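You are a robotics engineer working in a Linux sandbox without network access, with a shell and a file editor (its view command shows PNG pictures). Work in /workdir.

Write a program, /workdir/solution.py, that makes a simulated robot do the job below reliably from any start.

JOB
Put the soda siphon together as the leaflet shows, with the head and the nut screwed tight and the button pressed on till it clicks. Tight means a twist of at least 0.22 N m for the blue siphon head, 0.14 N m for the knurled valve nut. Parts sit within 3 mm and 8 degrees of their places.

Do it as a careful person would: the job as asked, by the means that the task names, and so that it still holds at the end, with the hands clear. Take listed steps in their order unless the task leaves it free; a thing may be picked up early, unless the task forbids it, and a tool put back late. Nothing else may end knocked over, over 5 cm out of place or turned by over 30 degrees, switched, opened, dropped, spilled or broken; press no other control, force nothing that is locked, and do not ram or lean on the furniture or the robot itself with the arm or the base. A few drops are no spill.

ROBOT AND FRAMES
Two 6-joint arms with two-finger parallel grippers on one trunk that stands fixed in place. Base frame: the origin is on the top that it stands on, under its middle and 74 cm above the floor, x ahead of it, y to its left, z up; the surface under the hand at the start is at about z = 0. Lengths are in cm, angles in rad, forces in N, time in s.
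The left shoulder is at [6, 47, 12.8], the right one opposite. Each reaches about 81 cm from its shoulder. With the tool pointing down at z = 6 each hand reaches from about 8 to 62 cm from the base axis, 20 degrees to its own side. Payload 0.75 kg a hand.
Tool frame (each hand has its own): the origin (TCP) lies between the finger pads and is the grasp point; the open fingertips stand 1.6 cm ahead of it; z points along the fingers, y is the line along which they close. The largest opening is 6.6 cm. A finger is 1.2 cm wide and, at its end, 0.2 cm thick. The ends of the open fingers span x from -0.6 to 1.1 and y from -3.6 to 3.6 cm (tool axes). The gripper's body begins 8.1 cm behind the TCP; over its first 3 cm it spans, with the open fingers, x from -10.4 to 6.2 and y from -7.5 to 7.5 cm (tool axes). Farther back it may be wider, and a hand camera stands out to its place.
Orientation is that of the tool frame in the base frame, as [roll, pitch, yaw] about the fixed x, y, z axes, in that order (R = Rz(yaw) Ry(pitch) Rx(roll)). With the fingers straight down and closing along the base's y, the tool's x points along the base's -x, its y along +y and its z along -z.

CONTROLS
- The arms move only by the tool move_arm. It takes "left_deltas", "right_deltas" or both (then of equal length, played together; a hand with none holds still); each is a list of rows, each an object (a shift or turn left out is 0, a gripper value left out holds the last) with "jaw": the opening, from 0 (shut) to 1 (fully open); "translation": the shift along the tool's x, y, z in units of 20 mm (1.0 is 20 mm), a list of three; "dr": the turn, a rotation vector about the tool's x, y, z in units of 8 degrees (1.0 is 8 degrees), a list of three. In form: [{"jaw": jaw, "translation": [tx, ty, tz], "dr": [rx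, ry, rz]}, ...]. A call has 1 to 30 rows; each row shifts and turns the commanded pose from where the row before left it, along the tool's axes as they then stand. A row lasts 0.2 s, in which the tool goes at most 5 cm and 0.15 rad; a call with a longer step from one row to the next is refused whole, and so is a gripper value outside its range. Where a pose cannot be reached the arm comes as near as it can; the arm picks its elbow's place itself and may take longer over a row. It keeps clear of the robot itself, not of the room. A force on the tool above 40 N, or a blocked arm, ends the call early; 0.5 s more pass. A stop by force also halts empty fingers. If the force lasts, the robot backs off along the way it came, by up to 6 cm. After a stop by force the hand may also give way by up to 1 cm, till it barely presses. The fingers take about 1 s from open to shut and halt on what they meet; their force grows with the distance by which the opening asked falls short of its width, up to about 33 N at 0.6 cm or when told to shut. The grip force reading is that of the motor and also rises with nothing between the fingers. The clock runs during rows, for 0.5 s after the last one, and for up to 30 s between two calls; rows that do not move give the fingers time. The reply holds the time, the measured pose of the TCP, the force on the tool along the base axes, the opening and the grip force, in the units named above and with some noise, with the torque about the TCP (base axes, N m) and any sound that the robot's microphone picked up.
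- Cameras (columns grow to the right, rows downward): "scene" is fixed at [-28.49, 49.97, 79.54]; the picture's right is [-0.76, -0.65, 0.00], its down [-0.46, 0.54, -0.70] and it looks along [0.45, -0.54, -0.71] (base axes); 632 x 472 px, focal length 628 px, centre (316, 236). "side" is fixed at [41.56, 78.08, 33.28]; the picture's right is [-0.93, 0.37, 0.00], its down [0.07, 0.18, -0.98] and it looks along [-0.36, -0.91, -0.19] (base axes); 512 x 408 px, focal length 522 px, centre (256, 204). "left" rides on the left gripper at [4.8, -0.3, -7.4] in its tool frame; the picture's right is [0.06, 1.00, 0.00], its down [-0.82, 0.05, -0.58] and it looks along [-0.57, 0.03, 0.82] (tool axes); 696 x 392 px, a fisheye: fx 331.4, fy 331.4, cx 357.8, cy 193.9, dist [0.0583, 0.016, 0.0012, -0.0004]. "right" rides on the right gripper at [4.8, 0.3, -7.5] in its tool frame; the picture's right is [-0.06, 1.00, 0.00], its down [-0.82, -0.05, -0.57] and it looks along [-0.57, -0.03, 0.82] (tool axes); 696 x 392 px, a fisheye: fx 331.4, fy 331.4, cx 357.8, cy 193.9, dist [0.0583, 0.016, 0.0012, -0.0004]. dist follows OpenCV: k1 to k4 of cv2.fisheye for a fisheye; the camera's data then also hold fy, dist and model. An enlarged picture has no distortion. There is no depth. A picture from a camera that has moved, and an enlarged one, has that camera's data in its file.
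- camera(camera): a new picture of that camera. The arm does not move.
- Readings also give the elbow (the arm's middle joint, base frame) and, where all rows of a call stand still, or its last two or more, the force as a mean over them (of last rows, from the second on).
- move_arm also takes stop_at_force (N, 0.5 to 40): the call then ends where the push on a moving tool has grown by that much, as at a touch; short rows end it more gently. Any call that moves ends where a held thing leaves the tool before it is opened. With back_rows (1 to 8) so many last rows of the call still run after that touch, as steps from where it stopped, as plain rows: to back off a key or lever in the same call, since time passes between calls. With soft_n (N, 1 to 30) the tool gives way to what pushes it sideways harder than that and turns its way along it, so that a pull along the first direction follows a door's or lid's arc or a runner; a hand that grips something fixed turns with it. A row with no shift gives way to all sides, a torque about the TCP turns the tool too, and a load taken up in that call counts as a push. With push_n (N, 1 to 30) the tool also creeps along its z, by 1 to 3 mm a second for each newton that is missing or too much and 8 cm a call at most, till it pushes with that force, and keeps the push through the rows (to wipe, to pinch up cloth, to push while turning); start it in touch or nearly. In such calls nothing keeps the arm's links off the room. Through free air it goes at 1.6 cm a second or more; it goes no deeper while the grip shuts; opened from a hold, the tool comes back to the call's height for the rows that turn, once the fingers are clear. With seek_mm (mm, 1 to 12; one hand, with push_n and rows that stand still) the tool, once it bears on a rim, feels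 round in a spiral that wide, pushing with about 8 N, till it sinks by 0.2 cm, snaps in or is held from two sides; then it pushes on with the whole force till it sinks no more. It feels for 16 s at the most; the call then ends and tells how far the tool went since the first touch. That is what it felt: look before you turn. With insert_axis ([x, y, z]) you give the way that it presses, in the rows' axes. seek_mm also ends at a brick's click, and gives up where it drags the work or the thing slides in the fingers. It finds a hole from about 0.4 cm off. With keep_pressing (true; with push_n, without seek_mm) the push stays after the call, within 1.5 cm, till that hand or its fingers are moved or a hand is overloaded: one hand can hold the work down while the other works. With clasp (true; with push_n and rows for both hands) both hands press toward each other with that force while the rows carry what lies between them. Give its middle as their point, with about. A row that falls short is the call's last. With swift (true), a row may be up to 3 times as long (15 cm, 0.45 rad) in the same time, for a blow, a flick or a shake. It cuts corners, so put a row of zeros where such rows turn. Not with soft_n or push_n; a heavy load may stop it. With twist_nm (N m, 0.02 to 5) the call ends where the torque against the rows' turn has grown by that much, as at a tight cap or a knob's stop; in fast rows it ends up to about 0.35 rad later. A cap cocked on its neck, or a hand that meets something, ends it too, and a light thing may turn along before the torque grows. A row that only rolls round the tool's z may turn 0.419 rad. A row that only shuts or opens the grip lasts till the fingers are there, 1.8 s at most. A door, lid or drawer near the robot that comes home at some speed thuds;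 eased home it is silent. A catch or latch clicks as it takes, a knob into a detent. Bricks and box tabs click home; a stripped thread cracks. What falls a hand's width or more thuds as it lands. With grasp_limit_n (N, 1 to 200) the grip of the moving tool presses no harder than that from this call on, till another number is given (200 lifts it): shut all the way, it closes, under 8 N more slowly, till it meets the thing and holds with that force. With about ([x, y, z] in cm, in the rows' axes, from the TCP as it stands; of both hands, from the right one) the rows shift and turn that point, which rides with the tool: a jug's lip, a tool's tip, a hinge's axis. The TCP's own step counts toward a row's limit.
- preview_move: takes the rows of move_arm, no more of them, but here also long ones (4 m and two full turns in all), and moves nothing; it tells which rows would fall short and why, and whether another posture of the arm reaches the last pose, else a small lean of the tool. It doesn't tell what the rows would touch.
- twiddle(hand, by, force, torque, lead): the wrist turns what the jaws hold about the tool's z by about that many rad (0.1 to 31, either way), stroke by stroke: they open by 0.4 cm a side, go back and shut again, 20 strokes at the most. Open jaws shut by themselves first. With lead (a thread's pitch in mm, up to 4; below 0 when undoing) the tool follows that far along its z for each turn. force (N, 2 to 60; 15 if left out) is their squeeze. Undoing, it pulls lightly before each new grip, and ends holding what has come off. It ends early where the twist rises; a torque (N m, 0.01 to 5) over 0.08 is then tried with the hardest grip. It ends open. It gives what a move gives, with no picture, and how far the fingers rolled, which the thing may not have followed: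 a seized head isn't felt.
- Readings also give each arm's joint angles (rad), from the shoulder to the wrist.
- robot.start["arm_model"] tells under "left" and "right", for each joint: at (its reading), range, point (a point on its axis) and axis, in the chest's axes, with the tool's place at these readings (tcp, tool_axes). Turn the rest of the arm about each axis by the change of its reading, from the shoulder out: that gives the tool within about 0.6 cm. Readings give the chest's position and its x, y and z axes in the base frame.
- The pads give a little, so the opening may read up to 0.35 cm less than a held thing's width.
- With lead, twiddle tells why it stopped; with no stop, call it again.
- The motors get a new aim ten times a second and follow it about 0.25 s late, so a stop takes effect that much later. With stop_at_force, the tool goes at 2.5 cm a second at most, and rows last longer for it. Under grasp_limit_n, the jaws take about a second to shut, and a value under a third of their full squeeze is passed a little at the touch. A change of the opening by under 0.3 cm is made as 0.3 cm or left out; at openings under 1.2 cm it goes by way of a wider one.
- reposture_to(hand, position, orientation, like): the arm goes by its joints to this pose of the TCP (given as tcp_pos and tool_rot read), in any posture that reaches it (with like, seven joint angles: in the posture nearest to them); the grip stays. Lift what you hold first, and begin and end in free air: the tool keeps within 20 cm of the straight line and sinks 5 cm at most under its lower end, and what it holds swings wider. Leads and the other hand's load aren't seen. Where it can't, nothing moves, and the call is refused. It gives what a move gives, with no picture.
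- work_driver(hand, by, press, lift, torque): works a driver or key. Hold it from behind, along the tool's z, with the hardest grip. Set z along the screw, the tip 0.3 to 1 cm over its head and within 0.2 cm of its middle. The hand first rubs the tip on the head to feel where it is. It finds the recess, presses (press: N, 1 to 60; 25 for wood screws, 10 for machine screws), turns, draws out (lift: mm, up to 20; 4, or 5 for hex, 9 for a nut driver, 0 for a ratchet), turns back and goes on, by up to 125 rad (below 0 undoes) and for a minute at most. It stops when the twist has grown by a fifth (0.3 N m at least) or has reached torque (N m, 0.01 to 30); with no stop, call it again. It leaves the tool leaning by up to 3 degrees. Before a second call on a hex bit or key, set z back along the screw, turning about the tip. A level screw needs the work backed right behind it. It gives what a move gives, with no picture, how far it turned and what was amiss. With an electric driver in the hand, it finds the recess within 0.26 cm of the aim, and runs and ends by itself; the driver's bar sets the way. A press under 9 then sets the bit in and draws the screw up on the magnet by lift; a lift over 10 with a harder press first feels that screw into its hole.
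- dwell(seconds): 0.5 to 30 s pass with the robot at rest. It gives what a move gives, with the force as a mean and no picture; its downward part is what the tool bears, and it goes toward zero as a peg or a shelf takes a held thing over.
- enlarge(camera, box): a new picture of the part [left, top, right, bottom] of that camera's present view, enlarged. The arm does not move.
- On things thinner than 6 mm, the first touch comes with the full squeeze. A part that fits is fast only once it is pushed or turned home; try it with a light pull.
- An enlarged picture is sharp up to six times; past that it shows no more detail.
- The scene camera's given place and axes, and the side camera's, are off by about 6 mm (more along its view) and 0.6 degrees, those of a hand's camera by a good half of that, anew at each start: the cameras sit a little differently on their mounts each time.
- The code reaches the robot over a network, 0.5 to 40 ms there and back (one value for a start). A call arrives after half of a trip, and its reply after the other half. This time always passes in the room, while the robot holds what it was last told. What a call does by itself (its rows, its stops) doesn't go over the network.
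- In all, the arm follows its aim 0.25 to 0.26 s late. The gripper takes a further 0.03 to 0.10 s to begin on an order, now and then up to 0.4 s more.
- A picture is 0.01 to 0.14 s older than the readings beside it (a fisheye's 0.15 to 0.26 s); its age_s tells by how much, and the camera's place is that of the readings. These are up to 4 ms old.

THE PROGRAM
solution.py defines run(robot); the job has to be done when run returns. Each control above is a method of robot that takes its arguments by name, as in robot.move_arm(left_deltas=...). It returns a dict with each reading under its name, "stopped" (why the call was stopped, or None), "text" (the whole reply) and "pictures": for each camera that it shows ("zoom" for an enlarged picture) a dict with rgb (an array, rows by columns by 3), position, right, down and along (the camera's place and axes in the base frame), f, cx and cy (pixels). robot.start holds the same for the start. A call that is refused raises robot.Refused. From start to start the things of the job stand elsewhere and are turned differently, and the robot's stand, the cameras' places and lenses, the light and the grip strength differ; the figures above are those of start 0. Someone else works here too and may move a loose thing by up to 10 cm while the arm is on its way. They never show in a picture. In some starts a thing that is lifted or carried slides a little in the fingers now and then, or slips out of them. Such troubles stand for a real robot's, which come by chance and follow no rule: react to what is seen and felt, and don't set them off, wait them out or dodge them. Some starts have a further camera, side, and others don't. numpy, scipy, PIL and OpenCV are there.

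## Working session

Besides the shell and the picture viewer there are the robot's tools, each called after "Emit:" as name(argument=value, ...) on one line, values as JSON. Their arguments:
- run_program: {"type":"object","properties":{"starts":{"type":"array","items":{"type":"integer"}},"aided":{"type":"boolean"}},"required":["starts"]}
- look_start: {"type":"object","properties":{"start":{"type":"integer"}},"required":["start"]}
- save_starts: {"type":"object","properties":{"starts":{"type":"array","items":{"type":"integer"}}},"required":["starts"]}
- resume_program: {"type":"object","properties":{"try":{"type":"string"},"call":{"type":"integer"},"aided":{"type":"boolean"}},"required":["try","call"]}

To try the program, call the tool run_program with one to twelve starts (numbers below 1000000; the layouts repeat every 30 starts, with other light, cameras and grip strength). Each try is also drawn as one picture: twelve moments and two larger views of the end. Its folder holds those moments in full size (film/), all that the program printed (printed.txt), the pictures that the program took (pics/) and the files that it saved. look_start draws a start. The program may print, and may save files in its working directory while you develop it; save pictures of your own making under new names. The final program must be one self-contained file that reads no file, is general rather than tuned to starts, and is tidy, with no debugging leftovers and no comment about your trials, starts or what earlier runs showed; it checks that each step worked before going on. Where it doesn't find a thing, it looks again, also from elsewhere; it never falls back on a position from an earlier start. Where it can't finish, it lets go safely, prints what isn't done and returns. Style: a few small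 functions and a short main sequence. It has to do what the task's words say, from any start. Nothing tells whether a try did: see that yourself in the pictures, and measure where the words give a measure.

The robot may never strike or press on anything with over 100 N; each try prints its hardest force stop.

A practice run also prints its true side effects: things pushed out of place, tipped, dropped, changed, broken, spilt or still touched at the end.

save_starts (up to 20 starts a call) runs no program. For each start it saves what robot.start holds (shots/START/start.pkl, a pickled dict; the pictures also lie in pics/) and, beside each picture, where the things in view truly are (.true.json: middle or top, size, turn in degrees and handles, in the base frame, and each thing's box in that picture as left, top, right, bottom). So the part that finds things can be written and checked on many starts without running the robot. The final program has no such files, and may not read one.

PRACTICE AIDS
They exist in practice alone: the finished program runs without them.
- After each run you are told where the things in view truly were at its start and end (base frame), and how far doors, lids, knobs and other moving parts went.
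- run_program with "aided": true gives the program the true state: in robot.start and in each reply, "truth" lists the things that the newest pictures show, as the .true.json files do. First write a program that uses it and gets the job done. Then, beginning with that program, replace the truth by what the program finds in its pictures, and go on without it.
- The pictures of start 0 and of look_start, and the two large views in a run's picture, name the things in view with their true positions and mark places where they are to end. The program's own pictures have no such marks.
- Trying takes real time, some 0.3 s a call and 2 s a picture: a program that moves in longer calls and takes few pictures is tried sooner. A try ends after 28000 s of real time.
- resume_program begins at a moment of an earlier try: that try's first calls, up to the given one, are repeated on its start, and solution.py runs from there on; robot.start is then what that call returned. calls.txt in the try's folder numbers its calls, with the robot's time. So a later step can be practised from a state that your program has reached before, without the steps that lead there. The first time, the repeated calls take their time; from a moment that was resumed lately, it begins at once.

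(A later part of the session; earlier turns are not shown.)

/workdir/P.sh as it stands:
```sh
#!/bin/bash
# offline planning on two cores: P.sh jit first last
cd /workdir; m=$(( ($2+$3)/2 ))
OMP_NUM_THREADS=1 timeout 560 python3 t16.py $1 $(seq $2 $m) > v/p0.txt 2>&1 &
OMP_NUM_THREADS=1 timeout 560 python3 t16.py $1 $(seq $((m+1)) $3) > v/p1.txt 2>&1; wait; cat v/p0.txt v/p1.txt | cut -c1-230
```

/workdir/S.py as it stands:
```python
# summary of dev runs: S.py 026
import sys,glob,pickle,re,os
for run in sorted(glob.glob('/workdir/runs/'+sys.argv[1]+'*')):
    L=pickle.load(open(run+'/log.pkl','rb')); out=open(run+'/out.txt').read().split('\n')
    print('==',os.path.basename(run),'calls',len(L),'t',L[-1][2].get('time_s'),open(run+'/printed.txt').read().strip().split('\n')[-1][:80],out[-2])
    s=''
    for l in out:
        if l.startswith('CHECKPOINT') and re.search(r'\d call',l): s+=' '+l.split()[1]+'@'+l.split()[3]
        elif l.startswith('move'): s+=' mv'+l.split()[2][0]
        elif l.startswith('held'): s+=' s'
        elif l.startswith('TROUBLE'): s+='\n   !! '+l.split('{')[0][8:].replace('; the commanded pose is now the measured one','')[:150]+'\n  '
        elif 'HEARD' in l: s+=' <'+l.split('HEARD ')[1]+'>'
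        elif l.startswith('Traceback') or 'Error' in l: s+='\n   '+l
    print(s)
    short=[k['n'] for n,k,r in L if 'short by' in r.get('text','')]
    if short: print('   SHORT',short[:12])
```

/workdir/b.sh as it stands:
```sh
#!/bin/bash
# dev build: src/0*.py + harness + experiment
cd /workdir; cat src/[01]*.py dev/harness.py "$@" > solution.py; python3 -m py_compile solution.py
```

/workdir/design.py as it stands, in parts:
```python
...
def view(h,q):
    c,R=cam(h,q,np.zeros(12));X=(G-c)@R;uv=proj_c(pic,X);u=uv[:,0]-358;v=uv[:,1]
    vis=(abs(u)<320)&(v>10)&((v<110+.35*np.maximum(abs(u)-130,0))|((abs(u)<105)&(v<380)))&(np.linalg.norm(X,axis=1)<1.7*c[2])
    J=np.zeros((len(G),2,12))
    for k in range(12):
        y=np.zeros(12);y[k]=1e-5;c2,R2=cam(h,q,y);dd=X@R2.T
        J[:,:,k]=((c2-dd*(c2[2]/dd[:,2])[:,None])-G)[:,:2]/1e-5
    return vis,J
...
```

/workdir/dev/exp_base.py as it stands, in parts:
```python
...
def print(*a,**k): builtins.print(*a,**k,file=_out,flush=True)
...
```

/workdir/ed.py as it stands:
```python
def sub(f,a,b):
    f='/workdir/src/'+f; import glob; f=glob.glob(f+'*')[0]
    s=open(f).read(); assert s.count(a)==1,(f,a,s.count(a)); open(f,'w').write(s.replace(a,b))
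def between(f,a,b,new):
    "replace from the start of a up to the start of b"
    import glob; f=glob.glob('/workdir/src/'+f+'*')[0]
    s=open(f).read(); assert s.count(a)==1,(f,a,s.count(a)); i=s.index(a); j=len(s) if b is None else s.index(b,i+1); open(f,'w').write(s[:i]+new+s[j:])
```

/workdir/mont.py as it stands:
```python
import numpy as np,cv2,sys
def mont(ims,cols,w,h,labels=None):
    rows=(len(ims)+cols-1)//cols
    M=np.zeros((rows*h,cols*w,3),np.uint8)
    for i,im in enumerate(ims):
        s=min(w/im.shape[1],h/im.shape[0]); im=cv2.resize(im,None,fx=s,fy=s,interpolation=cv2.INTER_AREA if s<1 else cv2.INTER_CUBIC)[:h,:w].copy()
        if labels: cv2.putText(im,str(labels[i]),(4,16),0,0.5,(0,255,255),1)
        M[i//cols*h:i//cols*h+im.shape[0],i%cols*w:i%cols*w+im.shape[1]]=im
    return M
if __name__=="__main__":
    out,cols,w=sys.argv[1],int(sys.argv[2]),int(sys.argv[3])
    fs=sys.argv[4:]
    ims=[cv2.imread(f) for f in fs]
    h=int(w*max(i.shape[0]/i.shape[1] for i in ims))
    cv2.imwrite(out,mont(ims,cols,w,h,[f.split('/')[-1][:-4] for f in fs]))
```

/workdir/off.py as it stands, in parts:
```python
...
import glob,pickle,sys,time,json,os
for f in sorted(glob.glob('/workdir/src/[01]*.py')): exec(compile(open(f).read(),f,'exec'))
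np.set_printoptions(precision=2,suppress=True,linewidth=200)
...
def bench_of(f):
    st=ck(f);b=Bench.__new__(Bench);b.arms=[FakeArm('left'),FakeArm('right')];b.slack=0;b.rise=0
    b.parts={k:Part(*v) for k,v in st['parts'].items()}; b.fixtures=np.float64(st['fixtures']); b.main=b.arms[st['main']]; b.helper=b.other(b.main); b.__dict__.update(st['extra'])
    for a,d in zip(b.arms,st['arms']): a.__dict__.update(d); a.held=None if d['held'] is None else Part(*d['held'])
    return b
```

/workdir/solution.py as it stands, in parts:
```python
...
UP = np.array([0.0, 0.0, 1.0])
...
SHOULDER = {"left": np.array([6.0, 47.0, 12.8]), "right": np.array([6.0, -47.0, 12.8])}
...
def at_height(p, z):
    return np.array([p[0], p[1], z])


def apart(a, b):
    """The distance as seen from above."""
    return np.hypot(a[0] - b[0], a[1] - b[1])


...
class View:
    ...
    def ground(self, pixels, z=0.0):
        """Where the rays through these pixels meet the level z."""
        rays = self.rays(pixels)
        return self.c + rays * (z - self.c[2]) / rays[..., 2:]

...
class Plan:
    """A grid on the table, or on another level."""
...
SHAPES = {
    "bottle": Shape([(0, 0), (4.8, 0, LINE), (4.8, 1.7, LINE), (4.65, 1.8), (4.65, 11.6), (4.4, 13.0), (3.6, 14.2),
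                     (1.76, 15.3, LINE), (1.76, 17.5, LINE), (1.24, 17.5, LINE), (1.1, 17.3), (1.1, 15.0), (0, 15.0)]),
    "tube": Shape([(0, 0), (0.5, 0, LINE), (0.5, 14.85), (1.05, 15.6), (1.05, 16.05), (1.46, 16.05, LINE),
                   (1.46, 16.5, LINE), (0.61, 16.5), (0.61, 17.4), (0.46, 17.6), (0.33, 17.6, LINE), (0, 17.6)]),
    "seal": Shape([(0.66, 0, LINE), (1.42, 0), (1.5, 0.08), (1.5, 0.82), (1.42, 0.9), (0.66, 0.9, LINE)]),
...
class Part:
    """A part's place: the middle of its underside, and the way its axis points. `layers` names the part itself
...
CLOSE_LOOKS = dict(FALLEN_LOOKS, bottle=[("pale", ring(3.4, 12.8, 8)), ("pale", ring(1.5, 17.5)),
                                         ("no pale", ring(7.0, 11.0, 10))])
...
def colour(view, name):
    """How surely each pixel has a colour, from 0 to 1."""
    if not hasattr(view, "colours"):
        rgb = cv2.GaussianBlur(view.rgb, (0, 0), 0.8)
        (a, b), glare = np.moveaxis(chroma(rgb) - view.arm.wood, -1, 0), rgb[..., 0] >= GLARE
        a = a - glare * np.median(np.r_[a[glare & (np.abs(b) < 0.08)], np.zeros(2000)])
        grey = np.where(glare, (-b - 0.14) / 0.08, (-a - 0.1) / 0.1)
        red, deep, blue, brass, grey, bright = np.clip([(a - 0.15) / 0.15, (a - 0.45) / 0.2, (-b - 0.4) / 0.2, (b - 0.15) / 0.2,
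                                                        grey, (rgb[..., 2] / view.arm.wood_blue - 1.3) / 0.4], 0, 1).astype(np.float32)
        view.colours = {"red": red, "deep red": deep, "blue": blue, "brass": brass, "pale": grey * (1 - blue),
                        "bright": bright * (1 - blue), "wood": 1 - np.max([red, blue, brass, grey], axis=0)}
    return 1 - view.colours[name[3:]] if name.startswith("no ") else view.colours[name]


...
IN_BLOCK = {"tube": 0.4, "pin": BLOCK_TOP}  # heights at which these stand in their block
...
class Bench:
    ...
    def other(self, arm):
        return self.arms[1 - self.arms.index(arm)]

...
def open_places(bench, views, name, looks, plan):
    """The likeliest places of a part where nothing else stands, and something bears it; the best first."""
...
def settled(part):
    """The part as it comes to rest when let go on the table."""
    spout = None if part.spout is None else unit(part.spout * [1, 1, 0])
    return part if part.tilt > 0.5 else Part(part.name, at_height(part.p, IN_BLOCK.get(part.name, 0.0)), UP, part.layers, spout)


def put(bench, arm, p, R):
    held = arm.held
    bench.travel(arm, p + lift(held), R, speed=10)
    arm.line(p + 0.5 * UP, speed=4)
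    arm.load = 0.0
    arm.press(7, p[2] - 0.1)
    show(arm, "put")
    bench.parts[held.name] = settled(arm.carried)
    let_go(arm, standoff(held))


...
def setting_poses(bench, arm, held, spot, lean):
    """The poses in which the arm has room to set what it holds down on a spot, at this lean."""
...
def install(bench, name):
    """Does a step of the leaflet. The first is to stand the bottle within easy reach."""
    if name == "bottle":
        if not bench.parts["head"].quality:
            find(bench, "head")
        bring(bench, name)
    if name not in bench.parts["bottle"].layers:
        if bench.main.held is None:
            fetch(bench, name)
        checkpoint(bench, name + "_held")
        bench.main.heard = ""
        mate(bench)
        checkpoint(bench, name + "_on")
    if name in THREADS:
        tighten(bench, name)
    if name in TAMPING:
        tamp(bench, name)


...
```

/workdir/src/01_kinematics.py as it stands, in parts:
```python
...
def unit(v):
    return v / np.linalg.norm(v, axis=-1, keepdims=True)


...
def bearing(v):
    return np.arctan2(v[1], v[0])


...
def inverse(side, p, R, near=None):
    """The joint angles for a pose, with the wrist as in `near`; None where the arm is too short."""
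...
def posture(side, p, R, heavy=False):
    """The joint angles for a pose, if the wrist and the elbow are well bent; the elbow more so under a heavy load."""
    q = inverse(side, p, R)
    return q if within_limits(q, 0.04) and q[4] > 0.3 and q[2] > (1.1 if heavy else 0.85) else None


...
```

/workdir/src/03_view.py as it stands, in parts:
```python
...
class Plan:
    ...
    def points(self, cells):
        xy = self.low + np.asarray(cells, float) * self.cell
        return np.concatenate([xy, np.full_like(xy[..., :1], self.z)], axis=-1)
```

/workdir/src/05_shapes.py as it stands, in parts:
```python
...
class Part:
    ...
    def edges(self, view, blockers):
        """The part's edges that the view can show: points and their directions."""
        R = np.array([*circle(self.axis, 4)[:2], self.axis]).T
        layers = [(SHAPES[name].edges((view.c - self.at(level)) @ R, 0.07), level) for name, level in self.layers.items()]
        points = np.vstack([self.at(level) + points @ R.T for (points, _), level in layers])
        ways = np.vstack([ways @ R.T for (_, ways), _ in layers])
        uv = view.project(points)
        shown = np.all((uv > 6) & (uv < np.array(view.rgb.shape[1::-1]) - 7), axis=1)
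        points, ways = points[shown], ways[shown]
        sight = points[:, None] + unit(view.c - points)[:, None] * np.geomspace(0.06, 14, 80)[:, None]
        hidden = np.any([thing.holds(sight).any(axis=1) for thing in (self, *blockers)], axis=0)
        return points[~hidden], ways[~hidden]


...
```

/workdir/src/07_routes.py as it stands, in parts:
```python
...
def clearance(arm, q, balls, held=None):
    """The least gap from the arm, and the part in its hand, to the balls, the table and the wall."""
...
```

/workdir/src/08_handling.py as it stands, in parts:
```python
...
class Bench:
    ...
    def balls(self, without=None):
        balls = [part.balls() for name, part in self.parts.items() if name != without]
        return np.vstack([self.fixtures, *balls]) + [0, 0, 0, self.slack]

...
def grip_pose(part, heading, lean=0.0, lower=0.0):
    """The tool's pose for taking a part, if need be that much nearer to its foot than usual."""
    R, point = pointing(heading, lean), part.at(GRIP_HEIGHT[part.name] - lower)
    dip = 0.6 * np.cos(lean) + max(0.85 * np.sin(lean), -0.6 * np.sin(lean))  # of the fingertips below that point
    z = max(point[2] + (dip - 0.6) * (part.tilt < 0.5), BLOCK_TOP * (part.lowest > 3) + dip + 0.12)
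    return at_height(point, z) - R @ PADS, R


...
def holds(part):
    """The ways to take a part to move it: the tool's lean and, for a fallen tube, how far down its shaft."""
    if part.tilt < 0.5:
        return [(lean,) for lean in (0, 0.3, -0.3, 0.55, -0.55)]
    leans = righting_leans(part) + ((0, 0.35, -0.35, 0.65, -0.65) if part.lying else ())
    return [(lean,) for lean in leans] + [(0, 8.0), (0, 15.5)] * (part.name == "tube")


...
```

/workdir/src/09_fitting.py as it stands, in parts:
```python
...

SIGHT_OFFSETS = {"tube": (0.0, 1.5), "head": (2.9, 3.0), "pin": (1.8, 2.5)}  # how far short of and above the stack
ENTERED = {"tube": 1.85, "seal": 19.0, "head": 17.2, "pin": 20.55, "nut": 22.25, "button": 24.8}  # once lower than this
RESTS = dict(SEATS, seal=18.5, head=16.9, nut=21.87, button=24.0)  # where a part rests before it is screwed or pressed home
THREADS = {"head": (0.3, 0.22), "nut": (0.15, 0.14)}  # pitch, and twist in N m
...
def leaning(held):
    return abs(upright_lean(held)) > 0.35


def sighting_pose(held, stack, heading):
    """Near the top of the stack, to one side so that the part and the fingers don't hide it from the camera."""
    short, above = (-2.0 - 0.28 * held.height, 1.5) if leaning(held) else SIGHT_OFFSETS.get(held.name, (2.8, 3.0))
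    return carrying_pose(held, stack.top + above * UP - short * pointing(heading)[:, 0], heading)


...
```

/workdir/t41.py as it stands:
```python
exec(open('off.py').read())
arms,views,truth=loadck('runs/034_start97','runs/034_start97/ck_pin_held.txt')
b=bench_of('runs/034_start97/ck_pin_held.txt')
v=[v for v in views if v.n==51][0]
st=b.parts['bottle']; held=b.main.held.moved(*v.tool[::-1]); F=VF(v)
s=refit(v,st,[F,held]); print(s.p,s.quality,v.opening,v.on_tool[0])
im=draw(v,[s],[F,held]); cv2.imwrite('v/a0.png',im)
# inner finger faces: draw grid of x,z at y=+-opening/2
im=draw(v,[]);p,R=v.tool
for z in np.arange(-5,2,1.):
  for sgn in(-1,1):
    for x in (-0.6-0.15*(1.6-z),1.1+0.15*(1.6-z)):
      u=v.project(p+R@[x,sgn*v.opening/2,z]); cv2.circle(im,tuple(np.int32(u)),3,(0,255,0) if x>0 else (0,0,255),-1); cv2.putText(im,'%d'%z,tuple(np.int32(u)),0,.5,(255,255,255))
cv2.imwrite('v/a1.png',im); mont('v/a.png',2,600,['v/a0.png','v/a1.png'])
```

View /workdir/v/a.png

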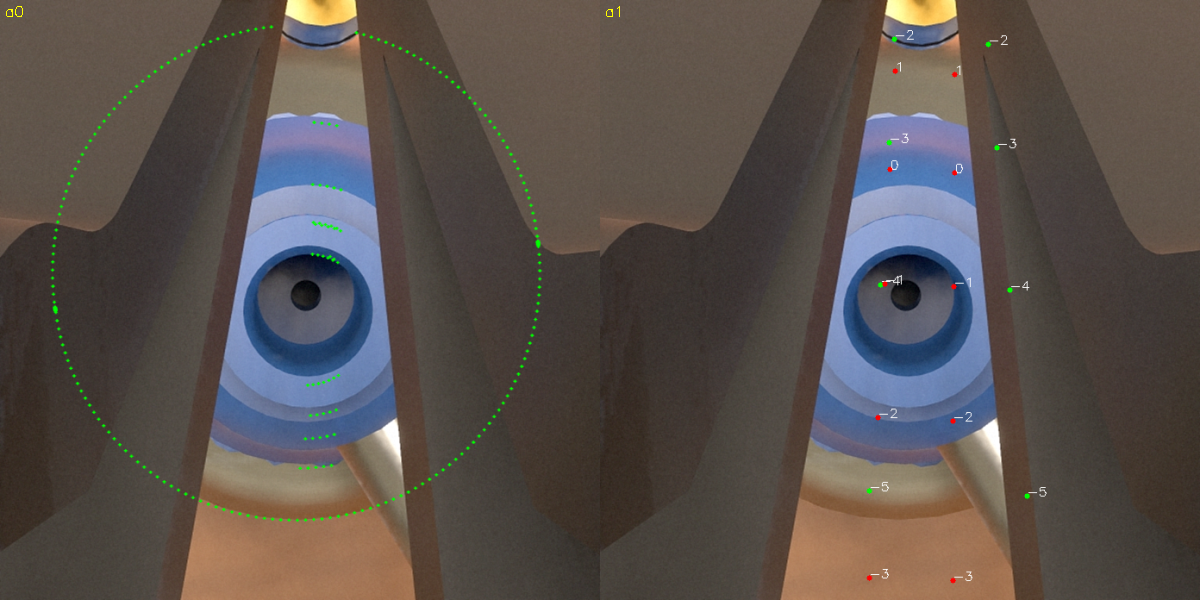

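```bash
cd /workdir && python3 - <<'E'
import glob,re,numpy as np,collections
D=collections.defaultdict(list)
for f in glob.glob('runs/0[23][0-9]_*/out.txt'):
    if f<'runs/028': continue
    prev=''
    for l in open(f):
        if l.startswith('stack'):
            q=float(re.search(r'\] (\d\.\d+|\d) terr',l).group(1)); top=re.search(r"\[\('(\w+)'",l).group(1)
            D[('sight' if prev.startswith('held') else 'down',top)].append(q)
        if l.startswith('held'):
            m=re.search(r'\] (\d\.\d+) (\d\.\d+) terr',l); D[('held',l.split()[1])].append(max(float(m.group(1)),float(m.group(2))-.12))
        if l.startswith('pick'):
            m=re.search(r'\] (\d\.\d+) terr',l); D[('pick',l.split()[1])].append(float(m.group(1)))
        if l.startswith('found'):
            m=re.search(r'\] (\d\.\d+) terr',l); D[('found',l.split()[1])].append(float(m.group(1)))
        prev=l
for k in sorted(D): print(k,len(D[k]),np.sort(D[k])[:6],np.median(D[k]))
E
grep -vE "press|twist|shove" runs/032_start94/out.txt | cut -c1-200 | sed -n 1,40p
```

```text
('down', 'button') 18 [0.49 0.55 0.58 0.58 0.59 0.59] 0.615
('down', 'head') 103 [0.53 0.54 0.54 0.56 0.56 0.56] 0.62
('down', 'nut') 74 [0.53 0.54 0.54 0.55 0.56 0.56] 0.62
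('down', 'seal') 22 [0.47 0.53 0.55 0.56 0.57 0.57] 0.62
('down', 'tube') 17 [0.52 0.54 0.55 0.55 0.56 0.56] 0.59
('found', 'bottle') 67 [0.53 0.54 0.54 0.55 0.55 0.56] 0.79
('found', 'button') 31 [0.6  0.66 0.78 0.79 0.8  0.81] 0.84
('found', 'head') 78 [0.53 0.56 0.59 0.59 0.59 0.6 ] 0.65
('found', 'nut') 50 [0.49 0.49 0.49 0.49 0.49 0.5 ] 0.63
('found', 'pin') 67 [0.55 0.58 0.6  0.61 0.62 0.62] 0.84
('found', 'seal') 47 [0.45 0.54 0.55 0.56 0.57 0.61] 0.79
('found', 'tube') 36 [0.51 0.54 0.54 0.56 0.56 0.57] 0.645
('held', 'button') 18 [0.76 0.8  0.81 0.83 0.84 0.84] 0.865
('held', 'head') 21 [0.5  0.57 0.65 0.65 0.66 0.66] 0.68
('held', 'nut') 19 [0.56 0.58 0.59 0.6  0.6  0.6 ] 0.61
('held', 'pin') 27 [0.81 0.85 0.86 0.87 0.88 0.88] 0.92
('held', 'seal') 31 [0.56 0.57 0.57 0.59 0.59 0.63] 0.75
('held', 'tube') 23 [0.76 0.77 0.77 0.77 0.79 0.79] 0.82
('pick', 'bottle') 63 [0.11 0.57 0.61 0.67 0.69 0.7 ] 0.76
('pick', 'button') 62 [0.76 0.78 0.79 0.81 0.82 0.82] 0.865
('pick', 'head') 105 [0.06 0.54 0.56 0.56 0.58 0.58] 0.71
('pick', 'nut') 70 [0.09 0.09 0.52 0.56 0.56 0.57] 0.63
('pick', 'pin') 120 [0.77 0.77 0.77 0.77 0.78 0.79] 0.87
('pick', 'seal') 79 [0.14 0.41 0.45 0.49 0.53 0.65] 0.9
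('pick', 'tube') 55 [0.11 0.52 0.52 0.52 0.54 0.54] 0.67
('sight', 'bottle') 23 [0.3  0.32 0.71 0.74 0.74 0.74] 0.76
('sight', 'head') 27 [0.19 0.19 0.19 0.2  0.2  0.21] 0.56
('sight', 'nut') 18 [0.51 0.55 0.56 0.57 0.61 0.62] 0.635
('sight', 'pin') 19 [0.51 0.55 0.56 0.56 0.56 0.57] 0.6
('sight', 'seal') 21 [0.51 0.52 0.53 0.55 0.59 0.59] 0.62
('sight', 'tube') 27 [0.27 0.43 0.45 0.48 0.48 0.49] 0.58
CHECKPOINT bottle0 call 117 t 203.0
find head 7 [  9.63 -28.77   0.  ] [(0.62, 1.8), (0.32, 1.8), (0.32, 1.8)]
found head [  7.05 -30.69   3.01] [ 0.77  0.59 -0.23] 0.62 terr [ 1.4  -1.04  0.64] tilt 105
find bottle 12 [26.09 25.43  0.  ] [(0.81, 0.0)]
found bottle [26.08 25.43 -0.05] [0. 0. 1.] 0.81 terr [-0.02  0.23 -0.1 ] tilt 0
CHECKPOINT tube0 call 127 t 222.1
find tube 16 [14.21 26.08  0.4 ] [(0.17, 0.0)]
find tube 17 [ 4.05 18.48  0.5 ] [(0.6, 1.5), (0.59, 1.5), (0.46, 1.5)]
found tube [19.45 34.68  0.17] [ 0.04 -1.    0.08] 0.6 terr [ 0.07  0.21 -0.12] tilt 87
find bottle 21 [26.08 25.43  0.  ] [(0.77, 0.0)]
found bottle [26.08 25.45 -0.06] [0. 0. 1.] 0.77 terr [-0.02  0.25 -0.11] tilt 0
move bottle left (np.float64(-0.8207690103696337), 0) [ 2.  21.  17.2] [-1.72 26.31 17.2   0.    0.  ]
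pick bottle 24 left -0.82 0 [26.11 25.39 -0.09] [ 0.04 -0.06 -0.03] 0.77 terr [ 0.01  0.19 -0.14] tilt 0
pick bottle 27 left -0.82 0 [26.07 25.44 -0.09] [-0.01 -0.01 -0.02] 0.73 terr [-0.03  0.24 -0.14] tilt 0
[31] at grip p [26.09 25.59 17.08] e [ 0.02  0.15 -0.03] er [-0.14  0.3  -0.02] lag [  3 -27 -17   0   3   7] F [3.2, -5.3, -3.5] M [0.2, 0.06, 0.02] o 6.55 0.0
[32] gripped p [26.11 25.59 17.23] e [0.04 0.15 0.12] er [-0.41  0.08 -0.02] lag [  4 -22 -16  -1   4   7] F [1.4, -2.8, -0.5] M [0.08, -0.01, -0.01] o 3.23 33.5
[33] lifted p [26.11 25.25 20.06] e [ 0.04 -0.19 -0.05] er [0.22 0.13 0.04] lag [ -1 -40 -16  -2   2  -1] F [2.8, -2.7, -13.5] M [-0.39, -0.19, -0.01] o 3.23 33.1
[40] put p [ 2.02 21.07 17.35] e [0.02 0.07 0.33] er [-0.25  0.08  0.2 ] lag [ -3   9   6   2 -13  -6] F [-0.8, 1.4, 20.9] M [0.57, -0.29, 0.03] o 3.21 33.4
find tube 47 [ 3.87 18.64  0.5 ] [(0.62, 1.5), (0.39, 1.5), (0.35, 1.5)]
found tube [19.4  34.67  0.1 ] [ 0.04 -1.    0.08] 0.62 terr [ 0.01  0.2  -0.17] tilt 87
move tube left (np.float64(-1.5351264049462345), 0, 15.5) [26.1  14.17  2.12] [-1.02 38.49  2.12  2.61  0.  ]
pick tube 50 left -1.54 0 [19.24 34.58  0.45] [-0.16 -0.09  0.35] 0.71 terr [-0.11  0.1  -0.  ] tilt 87
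pick tube 53 left -1.54 0 [19.21 34.61  0.53] [-0.19 -0.06  0.43] 0.67 terr [-0.14  0.12 -0.14] tilt 87
[54] at grip p [19.22 32.64  1.76] e [-0.07 -0.02  0.04] er [-0.09  0.01 -0.19] lag [ 1  6  0 -5 -6  6] F [0.5, -0.4, 7.8] M [0.3, 0.31, -0.02] o 6.59 0.0
[55] gripped p [19.18 32.68  1.71] e [-0.11  0.02 -0.01] er [ 0.02  0.12 -0.19] lag [ 1  5  0 -5 -7  6] F [0.4, -0.3, 11.4] M [0.27, 0.28, 0.04] o 0.86 33.4
[56] lifted p [19.46 32.71  8.27] e [0.17 0.04 0.05] er [ 0.21 -0.25  0.35] lag [ -1 -21 -12   3   3  -4] F [1.2, -3.4, -10.9] M [-0.23, -0.37, -0.04] o 0.86 33.0
[62] put p [26.16 14.19  2.01] e [ 0.06  0.02 -0.01] er [-0.11  0.02  0.04] lag [-1 -3  1  1 -2 -1] F [0.1, -2.3, 5.6] M [0.41, 0.14, -0.01] o 0.86 33.1
find tube 69 [ 9.74 28.35  0.5 ] [(0.74, 1.5), (0.41, 1.6), (0.39, 1.5)]
found tube [26.03 12.17  0.34] [-0.04  1.    0.06] 0.74 terr [-0.09  0.05 -0.14] tilt 87
pick tube 72 left 4.75 0.85 [25.84 11.93  0.31] [-0.19 -0.24 -0.03] 0.84 terr [-0.26 -0.19 -0.15] tilt 87
pick tube 75 left 4.75 0.85 [25.78 11.99  0.69] [-0.25 -0.18  0.34] 0.84 terr [-0.28 -0.12  0.06] tilt 87
[78] at grip p [25.31 30.13  2.07] e [ 0.07 -0.03 -0.  ] er [ 0.03  0.03 -0.2 ] lag [ -4 -23  -9  -4   7   2] F [-3.7, -1.5, -8.0] M [0.36, -0.11, 0.31] o 6.59 0.1
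[79] gripped p [25.35 30.13  2.1 ] e [ 0.11 -0.04  0.03] er [ 0.01 -0.24 -0.42] lag [ -4 -23  -8  -4   7   7] F [3.8, -0.6, -2.5] M [0.29, -0.07, 0.04] o 1.05 33.4
[80] lifted p [25.34 30.23  8.54] e [ 0.11  0.07 -0.03] er [ 0.36  0.01 -0.02] lag [ -4 -22 -11   5   9  -3] F [2.0, -2.0, -11.7] M [0.19, -0.27, 0.34] o 1.05 32.8
CHECKPOINT tube_held call 195 t 329.4
held tube 84 [-10.5    0.19  14.93] [ 0.6 -0.  -0.8] was [-10.91   0.12  14.56] [ 0.63 -0.01 -0.78] 0.85 0.83 terr [ 0.06  0.14 -0.19] tilt 3
stack 85 [ 2.07 21.26 -0.03] [-0.02  0.29 -0.03] 0.71 terr [-0.03  0.06 -0.08] tilt 0 [('bottle', 0.0, 0.0, 0)] -122.0
[90] above p [ 2.67 21.2  36.33] e [-0.01  0.02 -0.01] er [ 0.26 -0.14  0.13] lag [ -6 -20 -13   6   5  -8] F [-0.1, -1.8, -5.1] M [0.03, -0.07, 0.13] o 1.05 33.0
bears at 1.28 [1.5, 19.1] 0 [0.  0.  1.5]
CHECKPOINT tube_on call 218 t 364.9
```

```bash
cd /workdir && python3 - <<'E'
from ed import *
sub('09','''SIGHT_OFFSETS = {"tube": (0.0, 1.5), "head": (2.9, 3.0), "pin": (1.8, 2.5)}  # how far short of and above the stack
''','''SIGHT_OFFSETS = {"tube": (0.0, 1.5), "head": (2.9, 3.0), "pin": (1.8, 2.5)}  # how far short of and above the stack
LEANING_OFFSETS = {"tube": (-7.0, 1.5), "pin": (3.5, 2.0)}  # the same for a part that was picked up lying
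''')
sub('09','''    short, above = (-2.0 - 0.28 * held.height, 1.5) if leaning(held) else SIGHT_OFFSETS.get(held.name, (2.8, 3.0))
''','''    short, above = (LEANING_OFFSETS if leaning(held) else SIGHT_OFFSETS).get(held.name, (2.8, 3.0))
''')
sub('05','''        sight = points[:, None] + unit(view.c - points)[:, None] * np.geomspace(0.06, 14, 80)[:, None]
''','''        steps = np.geomspace(0.06, np.linalg.norm(view.c - points, axis=1), 90, axis=1)
        sight = points[:, None] + unit(view.c - points)[:, None] * steps[..., None]
''')
E
python3 t41.py 2>&1 | head -1; python3 t39.py pin lie 6 7; ./b.sh dev/common.py dev/multi.py
```

```text
[ 5.8  17.   -0.03] 0.6195719824051582 0.46 [ 4.85 -0.4  -7.37]
6 drop(26,22) pin:M0.0>(26,19)L pin:M0.8 | 2s
7 drop(27,34) pin:M0.3>(26,19)L pin:M0.8 | 2s
```

Emit:
resume_program(try="runs/031_start97", call=581, aided=true)

```text
start 97: the program ran to its end; ended at 1360 s after 263 calls; force stops 0; side effects: none; picture: runs/035_start97/film.png
truly, at the start (base frame, cm): steel siphon bottle middle [15.4, 7.6, 8.8], turned -5.0 degrees; dip tube middle [21.0, 32.2, 9.2], turned -90.0 degrees; red neck seal middle [37.7, 24.3, 0.5], turned 114.0 degrees; brass valve pin middle [21.0, 25.8, 6.4], turned -90.0 degrees; blue siphon head middle [25.9, -15.0, 1.6], turned 93.0 degrees; knurled valve nut middle [3.0, -12.9, 0.9], turned 53.0 degrees; red thumb button middle [21.1, -30.7, 0.8], turned -64.0 degrees; leaflet middle [45.1, -1.9, 13.3], turned -86.0 degrees
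truly, at the end (base frame, cm): steel siphon bottle middle [5.1, 17.2, 8.8], turned -41.0 degrees; brass valve pin middle [5.0, 17.2, 22.5], turned -85.0 degrees; blue siphon head middle [6.8, 17.6, 19.3], turned 13.0 degrees; knurled valve nut middle [5.1, 17.2, 22.3], turned 115.0 degrees; red thumb button middle [5.0, 17.2, 24.7], turned -10.0 degrees; leaflet middle [45.1, -1.9, 13.3], turned -86.0 degrees
```

Emit:
resume_program(try="runs/031_start81", call=455, aided=true)

```text
start 81: the program ran to its end; ended at 755 s after 36 calls; force stops 0; side effects: none; picture: runs/036_start81/film.png
truly, at the start (base frame, cm): steel siphon bottle middle [0.7, 27.3, 8.8], turned 58.0 degrees; dip tube middle [16.0, 32.2, 9.2], turned -90.0 degrees; red neck seal middle [24.8, 2.3, 0.5], turned 12.0 degrees; brass valve pin middle [16.0, 25.8, 6.4], turned -90.0 degrees; blue siphon head middle [15.1, -13.8, 1.6], turned 97.0 degrees; knurled valve nut middle [23.1, 9.0, 0.9], turned 78.0 degrees; red thumb button middle [7.3, -7.4, 0.8], turned -132.0 degrees; leaflet middle [44.8, 17.2, 13.3], turned -89.0 degrees
truly, at the end (base frame, cm): steel siphon bottle middle [2.9, 21.4, 8.8], turned -94.0 degrees; dip tube middle [2.9, 21.3, 10.3], turned 98.0 degrees; red neck seal middle [2.9, 21.2, 18.3], turned -177.0 degrees; brass valve pin middle [15.9, 34.2, 4.6], turned 163.0 degrees; blue siphon head middle [1.9, 19.9, 19.3], turned -124.0 degrees; knurled valve nut middle [23.1, 9.0, 0.9], turned 78.0 degrees; red thumb button middle [7.3, -7.4, 0.8], turned -132.0 degrees; leaflet middle [44.8, 17.2, 13.3], turned -89.0 degrees
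neither arm has room to move the pin
neither arm has room to move the pin
neither arm has room to move the pin
neither arm has room to move the pin
neither arm has room to move the pin
neither arm has room to move the pin
neither arm has room to move the pin
neither arm has room to move the pin
```

```bash
cd /workdir; python3 S.py 035 | cut -c1-200; grep -vE "press|twist|shove" runs/036_start81/out.txt | cut -c1-200 | head -6; cat > t42.py <<'E'
exec(open('off.py').read())
b=bench_of('runs/036_start81/ck_pin1.txt'); part=b.parts['pin']; print(part.p,part.axis,part.lowest,b.parts['bottle'].p)
arm=b.main
for hold in holds(part):
  for turn_ in (0,np.pi):
    h=bearing(part.axis)+turn_; p,R=grip_pose(part,h,*hold); q=posture(arm.side,p,R); qi=inverse(arm.side,p,R)
    print(hold,round(turn_),p,qi, 'None' if q is None else [round(clearance(arm,q,B),2) for B in (b.fixtures,b.parts['bottle'].balls())])
E
python3 t42.py
```

```text
== 035_start97 calls 264 t 1360.4  wall 537 s cpu 30 s
 pin0@583 mvl s nut0@642 mvr s button0@776 mvr s <snap>
CHECKPOINT pin0 call 457 t 714.4
find pin 6 [13.92 29.78  4.  ] [(0.53, 1.6), (0.4, 1.6), (0.35, 1.6)]
find pin 7 [15.12 32.58  4.  ] [(0.8, 1.6), (0.78, 1.6), (0.46, 1.6)]
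found pin [14.87 32.06  4.48] [0.3  0.96 0.01] 0.8 terr [-0.33  0.11 -0.1 ] tilt 90
TROUBLE 7 neither arm has room to move the pin {'bottle': ([2.9, 21.4, 8.8], 0), 'tube': ([2.9, 21.3, 10.3], 0), 'seal': ([2.9, 21.2, 18.3], 0), 'pin': ([15.9, 34.2, 4.6], 90), 'head': ([1.9, 19.9, 19
CHECKPOINT pin1 call 462 t 717.7
[14.87 32.06  4.48] [0.3  0.96 0.01] 3.9181431410108756 [ 2.48 21.56 -0.04]
(-0.7,) 0 [16.16 36.21  5.73] [-0.11 -0.42  2.8   0.69  1.19  0.76] [np.float64(-2.1), np.float64(5.23)]
(-0.7,) 3 [15.78 34.98  5.73] [ 1.33 -0.04  2.44 -0.34  1.38 -0.36] [np.float64(-0.53), np.float64(-1.0)]
(0.85,) 0 [15.75 34.88  5.81] [ 1.37  0.07  2.39 -0.37  1.47  2.83] [np.float64(-0.29), np.float64(-1.23)]
(0.85,) 3 [16.19 36.31  5.81] [-0.25 -0.28  2.79  0.74  1.26 -2.59] [np.float64(-2.1), np.float64(5.1)]
(0,) 0 [15.97 35.59  5.72] [ 0.85 -0.54  2.67 -0.    1.01  2.12] [np.float64(-0.79), np.float64(7.37)]
(0,) 3 [15.97 35.59  5.72] [ 0.85 -0.54  2.67  0.    1.01 -1.02] [np.float64(-0.82), np.float64(1.53)]
(0.35,) 0 [15.87 35.27  5.91] [ 1.17 -0.32  2.55 -0.24  1.19  2.56] [np.float64(-0.62), np.float64(2.99)]
(0.35,) 3 [16.07 35.92  5.91] [ 0.36 -0.62  2.75  0.41  1.02 -1.73] [np.float64(-1.38), np.float64(4.76)]
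(-0.35,) 0 [16.07 35.92  5.83] [ 0.36 -0.61  2.75  0.41  1.02  1.41] [np.float64(-1.4), np.float64(8.8)]
(-0.35,) 3 [15.87 35.27  5.83] [ 1.17 -0.32  2.56 -0.24  1.19 -0.58] [np.float64(-0.79), np.float64(1.1)]
(0.65,) 0 [15.79 35.02  5.91] [ 1.31 -0.09  2.45 -0.33  1.36  2.75] [np.float64(-0.42), np.float64(-0.82)]
(0.65,) 3 [16.15 36.17  5.91] [-0.05 -0.47  2.79  0.66  1.17 -2.3 ] [np.float64(-2.1), np.float64(6.97)]
(-0.65,) 0 [16.15 36.17  5.76] [-0.05 -0.46  2.79  0.67  1.16  0.83] [np.float64(-2.07), np.float64(5.91)]
(-0.65,) 3 [15.79 35.02  5.76] [ 1.31 -0.08  2.46 -0.33  1.36 -0.39] [np.float64(-0.58), np.float64(-0.91)]
```

```bash
cd /workdir && cat > final.py <<'E'
# builds the tidy solution.py from src (drops dev statements)
import glob,re,ast
parts=[]
for f in sorted(glob.glob('/workdir/src/[01]*.py')):
    lines=[l for l in open(f).read().split('\n') if not re.match(r'\s*(log|show|checkpoint)\(',l)]
    parts.append('\n'.join(lines).strip('\n'))
s='\n\n\n'.join(parts)+'\n'
s=re.sub(r'\n{4,}','\n\n\n',s)
tree=ast.parse(s)
names={n.id for n in ast.walk(tree) if isinstance(n,ast.Name)}
assert not names&{'log','show','checkpoint','P','terr','open'},names&{'log','show','checkpoint','P','terr','open'}
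open('/workdir/solution.py','w').write(s)
used=[n.id for n in ast.walk(tree) if isinstance(n,ast.Name) and isinstance(n.ctx,ast.Load)]+[n.attr for n in ast.walk(tree) if isinstance(n,ast.Attribute) and isinstance(n.ctx,ast.Load)]
defs=[n.name for n in ast.walk(tree) if isinstance(n,(ast.FunctionDef,ast.ClassDef))]+[n.id for n in ast.walk(tree) if isinstance(n,ast.Name) and isinstance(n.ctx,ast.Store)]+[n.attr for n in ast.walk(tree) if isinstance(n,ast.Attribute) and isinstance(n.ctx,ast.Store)]
print('unused:',sorted({d for d in defs if d not in used}))
print(len(s.split('\n')),'lines; longest',max(map(len,s.split('\n'))))
E
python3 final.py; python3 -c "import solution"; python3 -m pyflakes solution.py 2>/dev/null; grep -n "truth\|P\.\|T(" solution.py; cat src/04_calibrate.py
```

```text
unused: ['_', '__init__', 'ground', 'run']
1826 lines; longest 144
# ---------------------------------------------------------------- calibration

SURVEY = np.array([[1.26, -0.07, 1.58, -0.38, 1.20, -2.38], [1.26, 0.19, 1.29, -0.23, 1.48, -1.82],
                   [1.01, -0.18, 1.74, -0.10, 1.79, -0.40], [1.31, 0.22, 0.98, 0.19, 1.82, -0.08],
                   [1.18, -0.17, 1.61, 0.56, 1.21, 1.08], [1.07, 0.26, 1.18, 0.48, 1.68, 1.65],
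                   [1.31, 0.40, 0.91, -0.02, 1.94, 2.00], [0.92, 0.35, 1.11, 0.48, 2.04, 2.36]])
PARK = np.array([0.3, -0.25, 1.55, 0.0, 1.75, 0.0])


def chroma(rgb):
    """Colour without brightness: how red against green, and how yellow against blue."""
    logs = np.log(rgb.astype(np.float32) + 8)
    return np.stack([logs[..., 0] - logs[..., 1], logs[..., 1] - logs[..., 2]], axis=-1)


def grain_marks(view, plan):
    """Distinct spots in the table's grain: their rays in the camera's axes, and what they look like."""
    table = plan.grid
    rgb = view.sample(view.rgb, table)
    tint = chroma(cv2.GaussianBlur(rgb, (0, 0), 1.5))
    wood = (tint[..., 0] > 0.22) & (tint[..., 0] < 0.8) & (tint[..., 1] > 0.15)
    wood &= np.linalg.norm(table - view.c, axis=-1) < 2 * view.c[2]
    wood = cv2.erode(cv2.morphologyEx(wood.astype(np.uint8), cv2.MORPH_CLOSE, np.ones((5, 5))), np.ones((11, 11)))
    shade = np.log(rgb.sum(axis=-1, dtype=np.float32) + 10)
    shade = cv2.GaussianBlur(shade, (0, 0), 1.0) - cv2.GaussianBlur(shade, (0, 0), 10)
    marks, looks = cv2.SIFT_create(2500, contrastThreshold=0.01).detectAndCompute(
        np.clip(128 + 700 * shade, 0, 255).astype(np.uint8), wood)
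    spots = plan.points(np.reshape([m.pt for m in marks], (-1, 2)))
    return spots, (spots - view.c) @ view.R, looks


def grain_matches(views, slack):
    """For each two views, the rays to the spots that both show no farther than `slack` apart."""
    plan = Plan(0.12)
    marks = [grain_marks(view, plan) for view in views]
    matches = []
    for (i, a), (j, b) in itertools.combinations(enumerate(marks), 2):
        if min(len(a[0]), len(b[0])) < 10:
            continue
        near = np.linalg.norm(a[0][:, None] - b[0][None], axis=-1) < max(slack, 2.0)
        pairs = [(m[0].queryIdx, m[0].trainIdx)
                 for m in cv2.BFMatcher().knnMatch(a[2], b[2], k=2, mask=near.astype(np.uint8))
                 if len(m) == 2 and m[0].distance < min(0.75 * m[1].distance, 280)]
        if len(pairs) < 10:
            continue
        ia, ib = np.array(pairs).T
        agree = cv2.estimateAffine2D(np.float32(a[0][ia, :2]), np.float32(b[0][ib, :2]), ransacReprojThreshold=0.25)[1]
        keep = (agree[:, 0] > 0) & (np.linalg.norm(a[0][ia] - b[0][ib], axis=1) < slack)
        if keep.sum() >= 10:
            matches.append((i, j, a[1][ia[keep]], b[1][ib[keep]]))
    return matches


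def ground_hits(view, rays):
    """Where rays meet the table, and how that shifts with the joint offsets and the camera's mount."""
    ways = rays @ view.R.T
    reach = ways * (-view.c[2] / ways[:, 2:])
    R = view.tool[1]
    motions = np.hstack([jacobian(view.arm.side, view.q, view.c), np.kron(np.eye(2), R)]).T
    shifts = motions[None, :, :3] + np.cross(motions[None, :, 3:], reach[:, None])
    shifts -= ways[:, None] * (shifts[..., 2:] / ways[:, None, 2:])
    return (view.c + reach)[:, :2], shifts[..., :2].transpose(0, 2, 1)


def calibrate(arms, views):
    """Finds the joint offsets and camera mounts under which all views agree on the table's grain; False if they don't."""
    spread = np.r_[np.tile([0.04] * 6 + [0.4] * 3 + [0.007] * 3, 2), [0.0007] * 6 * len(views)]
    columns = [np.r_[12 * arms.index(v.arm) + np.arange(12), 24 + 6 * k + np.arange(6)] for k, v in enumerate(views)]
    x = np.zeros(len(spread))
    for view in views:
        view.place(0, np.zeros(6))
    for slack, scales in ((9.0, (3, 2, 1, 0.5, 0.3, 0.2, 0.1)), (0.5, (0.1, 0.07, 0.07))):
        matches = grain_matches(views, slack)
        for scale in scales:
            H, g, misses = np.diag(spread ** -2), -x / spread ** 2, []
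            for i, j, rays_i, rays_j in matches:
                (a, da), (b, db) = ground_hits(views[i], rays_i), ground_hits(views[j], rays_j)
                J = np.zeros((len(a), 2, len(x)))
                J[:, :, columns[i]] += np.dstack([da, da[..., :6]])
                J[:, :, columns[j]] -= np.dstack([db, db[..., :6]])
                misses.append(np.linalg.norm(a - b, axis=1))
                weight = np.repeat(min(1, 30 / len(a)) / 0.08 ** 2 / (1 + (misses[-1] / scale) ** 2) ** 1.5, 2)
                J = J.reshape(-1, len(x))
                H, g = H + J.T @ (J * weight[:, None]), g - J.T @ (weight * (a - b).ravel())
            x = x + np.linalg.solve(H, g)
            for view, c in zip(views, columns):
                view.place(x[c[:6]] + x[c[12:]], x[c[6:12]])
    if len(matches) < len(views) or np.median(np.concatenate(misses)) > 0.15:
        return False
    for k, arm in enumerate(arms):
        arm.recalibrate(x[12 * k:12 * k + 6], x[12 * k + 6:12 * k + 12])
    return True
```

```bash
cd /workdir && python3 - <<'E'
from ed import *
between('03','    def ground(self','    def sample','')
E
python3 final.py; awk 'length>122{print FILENAME":"FNR": "$0}' solution.py
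```

```text
unused: ['_', '__init__', 'run']
1821 lines; longest 144
solution.py:841:         red, deep, blue, brass, grey, bright = np.clip([(a - 0.15) / 0.15, (a - 0.45) / 0.2, (-b - 0.4) / 0.2, (b - 0.15) / 0.2,
solution.py:842:                                                         grey, (rgb[..., 2] / view.arm.wood_blue - 1.3) / 0.4], 0, 1).astype(np.float32)
solution.py:1113:             bench.main, bench.helper = sorted(bench.arms, key=lambda arm: apart(SHOULDER[arm.side], bench.parts["tube"].p))
solution.py:1121:     others = [(part.middle, part.shape.radius + SHAPES[name].radius) for part in bench.parts.values() if part.name != name]
solution.py:1124:         return point[2] < 0 or np.any(np.linalg.norm(bench.fixtures[:, :3] - point, axis=1) < share * bench.fixtures[:, 3])
solution.py:1214:             places += open_places(bench, [wide], name, CLOSE_LOOKS[name], Plan(0.4, point[:2] - 14, point[:2] + 14, z))[:2]
solution.py:1291:         missed = any(side == arm.side and apart(place, p) < 1 and np.abs(axes - R).max() < 0.25 for side, place, axes in bench.misses)
solution.py:1353:     return part if part.tilt > 0.5 else Part(part.name, at_height(part.p, IN_BLOCK.get(part.name, 0.0)), UP, part.layers, spout)
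solution.py:1481:             for p, R in itertools.islice(setting_poses(bench, arm, held, spots[k], lean if lying and part.lying else end_lean), 1 + 10 * lying):
solution.py:1530: RESTS = dict(SEATS, seal=18.5, head=16.9, nut=21.87, button=24.0)  # where a part rests before it is screwed or pressed home
solution.py:1532: TAMPING = {"tube": (16.4, 1.8, (8, 16)), "seal": (0.9, 1.8, (16, 22, 28)), "head": (6.6, 1.6, (6,)), "nut": (1.7, 1.4, (6,)),
```

```bash
cd /workdir && python3 - <<'E'
from ed import *
between('06','        red, deep, blue, brass, grey, bright = np.clip(','        view.colours = ','''        ramps = [(a - 0.15) / 0.15, (a - 0.45) / 0.2, (-b - 0.4) / 0.2, (b - 0.15) / 0.2, grey,
                 (rgb[..., 2] / view.arm.wood_blue - 1.3) / 0.4]
        red, deep, blue, brass, grey, bright = np.clip(ramps, 0, 1).astype(np.float32)
''')
sub('08','''            bench.main, bench.helper = sorted(bench.arms, key=lambda arm: apart(SHOULDER[arm.side], bench.parts["tube"].p))
''','''            bench.main = min(bench.arms, key=lambda arm: apart(SHOULDER[arm.side], bench.parts["tube"].p))
            bench.helper = bench.other(bench.main)
''')
sub('08','''    others = [(part.middle, part.shape.radius + SHAPES[name].radius) for part in bench.parts.values() if part.name != name]
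''','''    others = [(part.middle, part.shape.radius + SHAPES[name].radius)
              for part in bench.parts.values() if part.name != name]
''')
sub('08','''        return point[2] < 0 or np.any(np.linalg.norm(bench.fixtures[:, :3] - point, axis=1) < share * bench.fixtures[:, 3])
''','''        middles, radii = bench.fixtures[:, :3], bench.fixtures[:, 3]
        return point[2] < 0 or np.any(np.linalg.norm(middles - point, axis=1) < share * radii)
''')
sub('08','''            places += open_places(bench, [wide], name, CLOSE_LOOKS[name], Plan(0.4, point[:2] - 14, point[:2] + 14, z))[:2]
''','''            around = Plan(0.4, point[:2] - 14, point[:2] + 14, z)
            places += open_places(bench, [wide], name, CLOSE_LOOKS[name], around)[:2]
''')
sub('08','''        missed = any(side == arm.side and apart(place, p) < 1 and np.abs(axes - R).max() < 0.25 for side, place, axes in bench.misses)
''','''        missed = any(side == arm.side and apart(place, p) < 1 and np.abs(axes - R).max() < 0.25
                     for side, place, axes in bench.misses)
''')
between('08','''    spout = None if part.spout is None else unit(part.spout * [1, 1, 0])
''','\n\ndef put(','''    if part.tilt > 0.5:
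        return part
    spout = None if part.spout is None else unit(part.spout * [1, 1, 0])
    return Part(part.name, at_height(part.p, IN_BLOCK.get(part.name, 0.0)), UP, part.layers, spout)
''')
sub('08','''            for p, R in itertools.islice(setting_poses(bench, arm, held, spots[k], lean if lying and part.lying else end_lean), 1 + 10 * lying):
''','''            poses = setting_poses(bench, arm, held, spots[k], lean if lying and part.lying else end_lean)
            for p, R in itertools.islice(poses, 1 + 10 * lying):
''')
sub('09','# where a part rests before it is screwed or pressed home','# before a part is screwed or pressed home')
between('09','TAMPING = {','TIPS = ','''TAMPING = {"tube": (16.4, 1.8, (8, 16)), "seal": (0.9, 1.8, (16, 22, 28)), "head": (6.6, 1.6, (6,)),
           "nut": (1.7, 1.4, (6,)), "button": (1.65, 0.8, (14, 20, 25, 29))}  # height of the face, opening, forces
''')
E
python3 final.py; python3 -c "import solution"; ./P.sh 0 0 5; cp -r src src_v4; cp solution.py final_v4.py
```

```text
unused: ['_', '__init__', 'run']
1830 lines; longest 122
0 bott:M0.0>(14,13) head:H0.0>(13,-3)L head:M-0.7>(14,-1) nut:H0.0>(11,-3) butt:H0.0>(11,-3) | 5s
1 bott:M0.0>(15,14) head:M0.3>(-1,17)L head:M-0.7>(1,18) nut:H0.0>(13,-0) | 7s
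2 bott:M0.0>(20,-19) seal:M0.6>(8,-10) head:M-0.7>(17,-2) nut:H0.0>(14,0) butt:H0.0>(14,0) | 3s
3 bott:M0.3>(7,17) head:H0.0>(13,-2)L head:M-0.7>(16,2) nut:H0.0>(14,-0) butt:H0.0>(14,0) | 2s
4 bott:M0.0>(26,26) !0.4seal head:H-0.7!0.6>(16,-1) nut:H0.3>(12,0) butt:H0.0>(14,0) | 4s
5 bott:H0.0>(28,7) bott:M0.6>(28,-27) head:H-0.7>(20,-1) butt:H0.0>(14,0) | 3s
```

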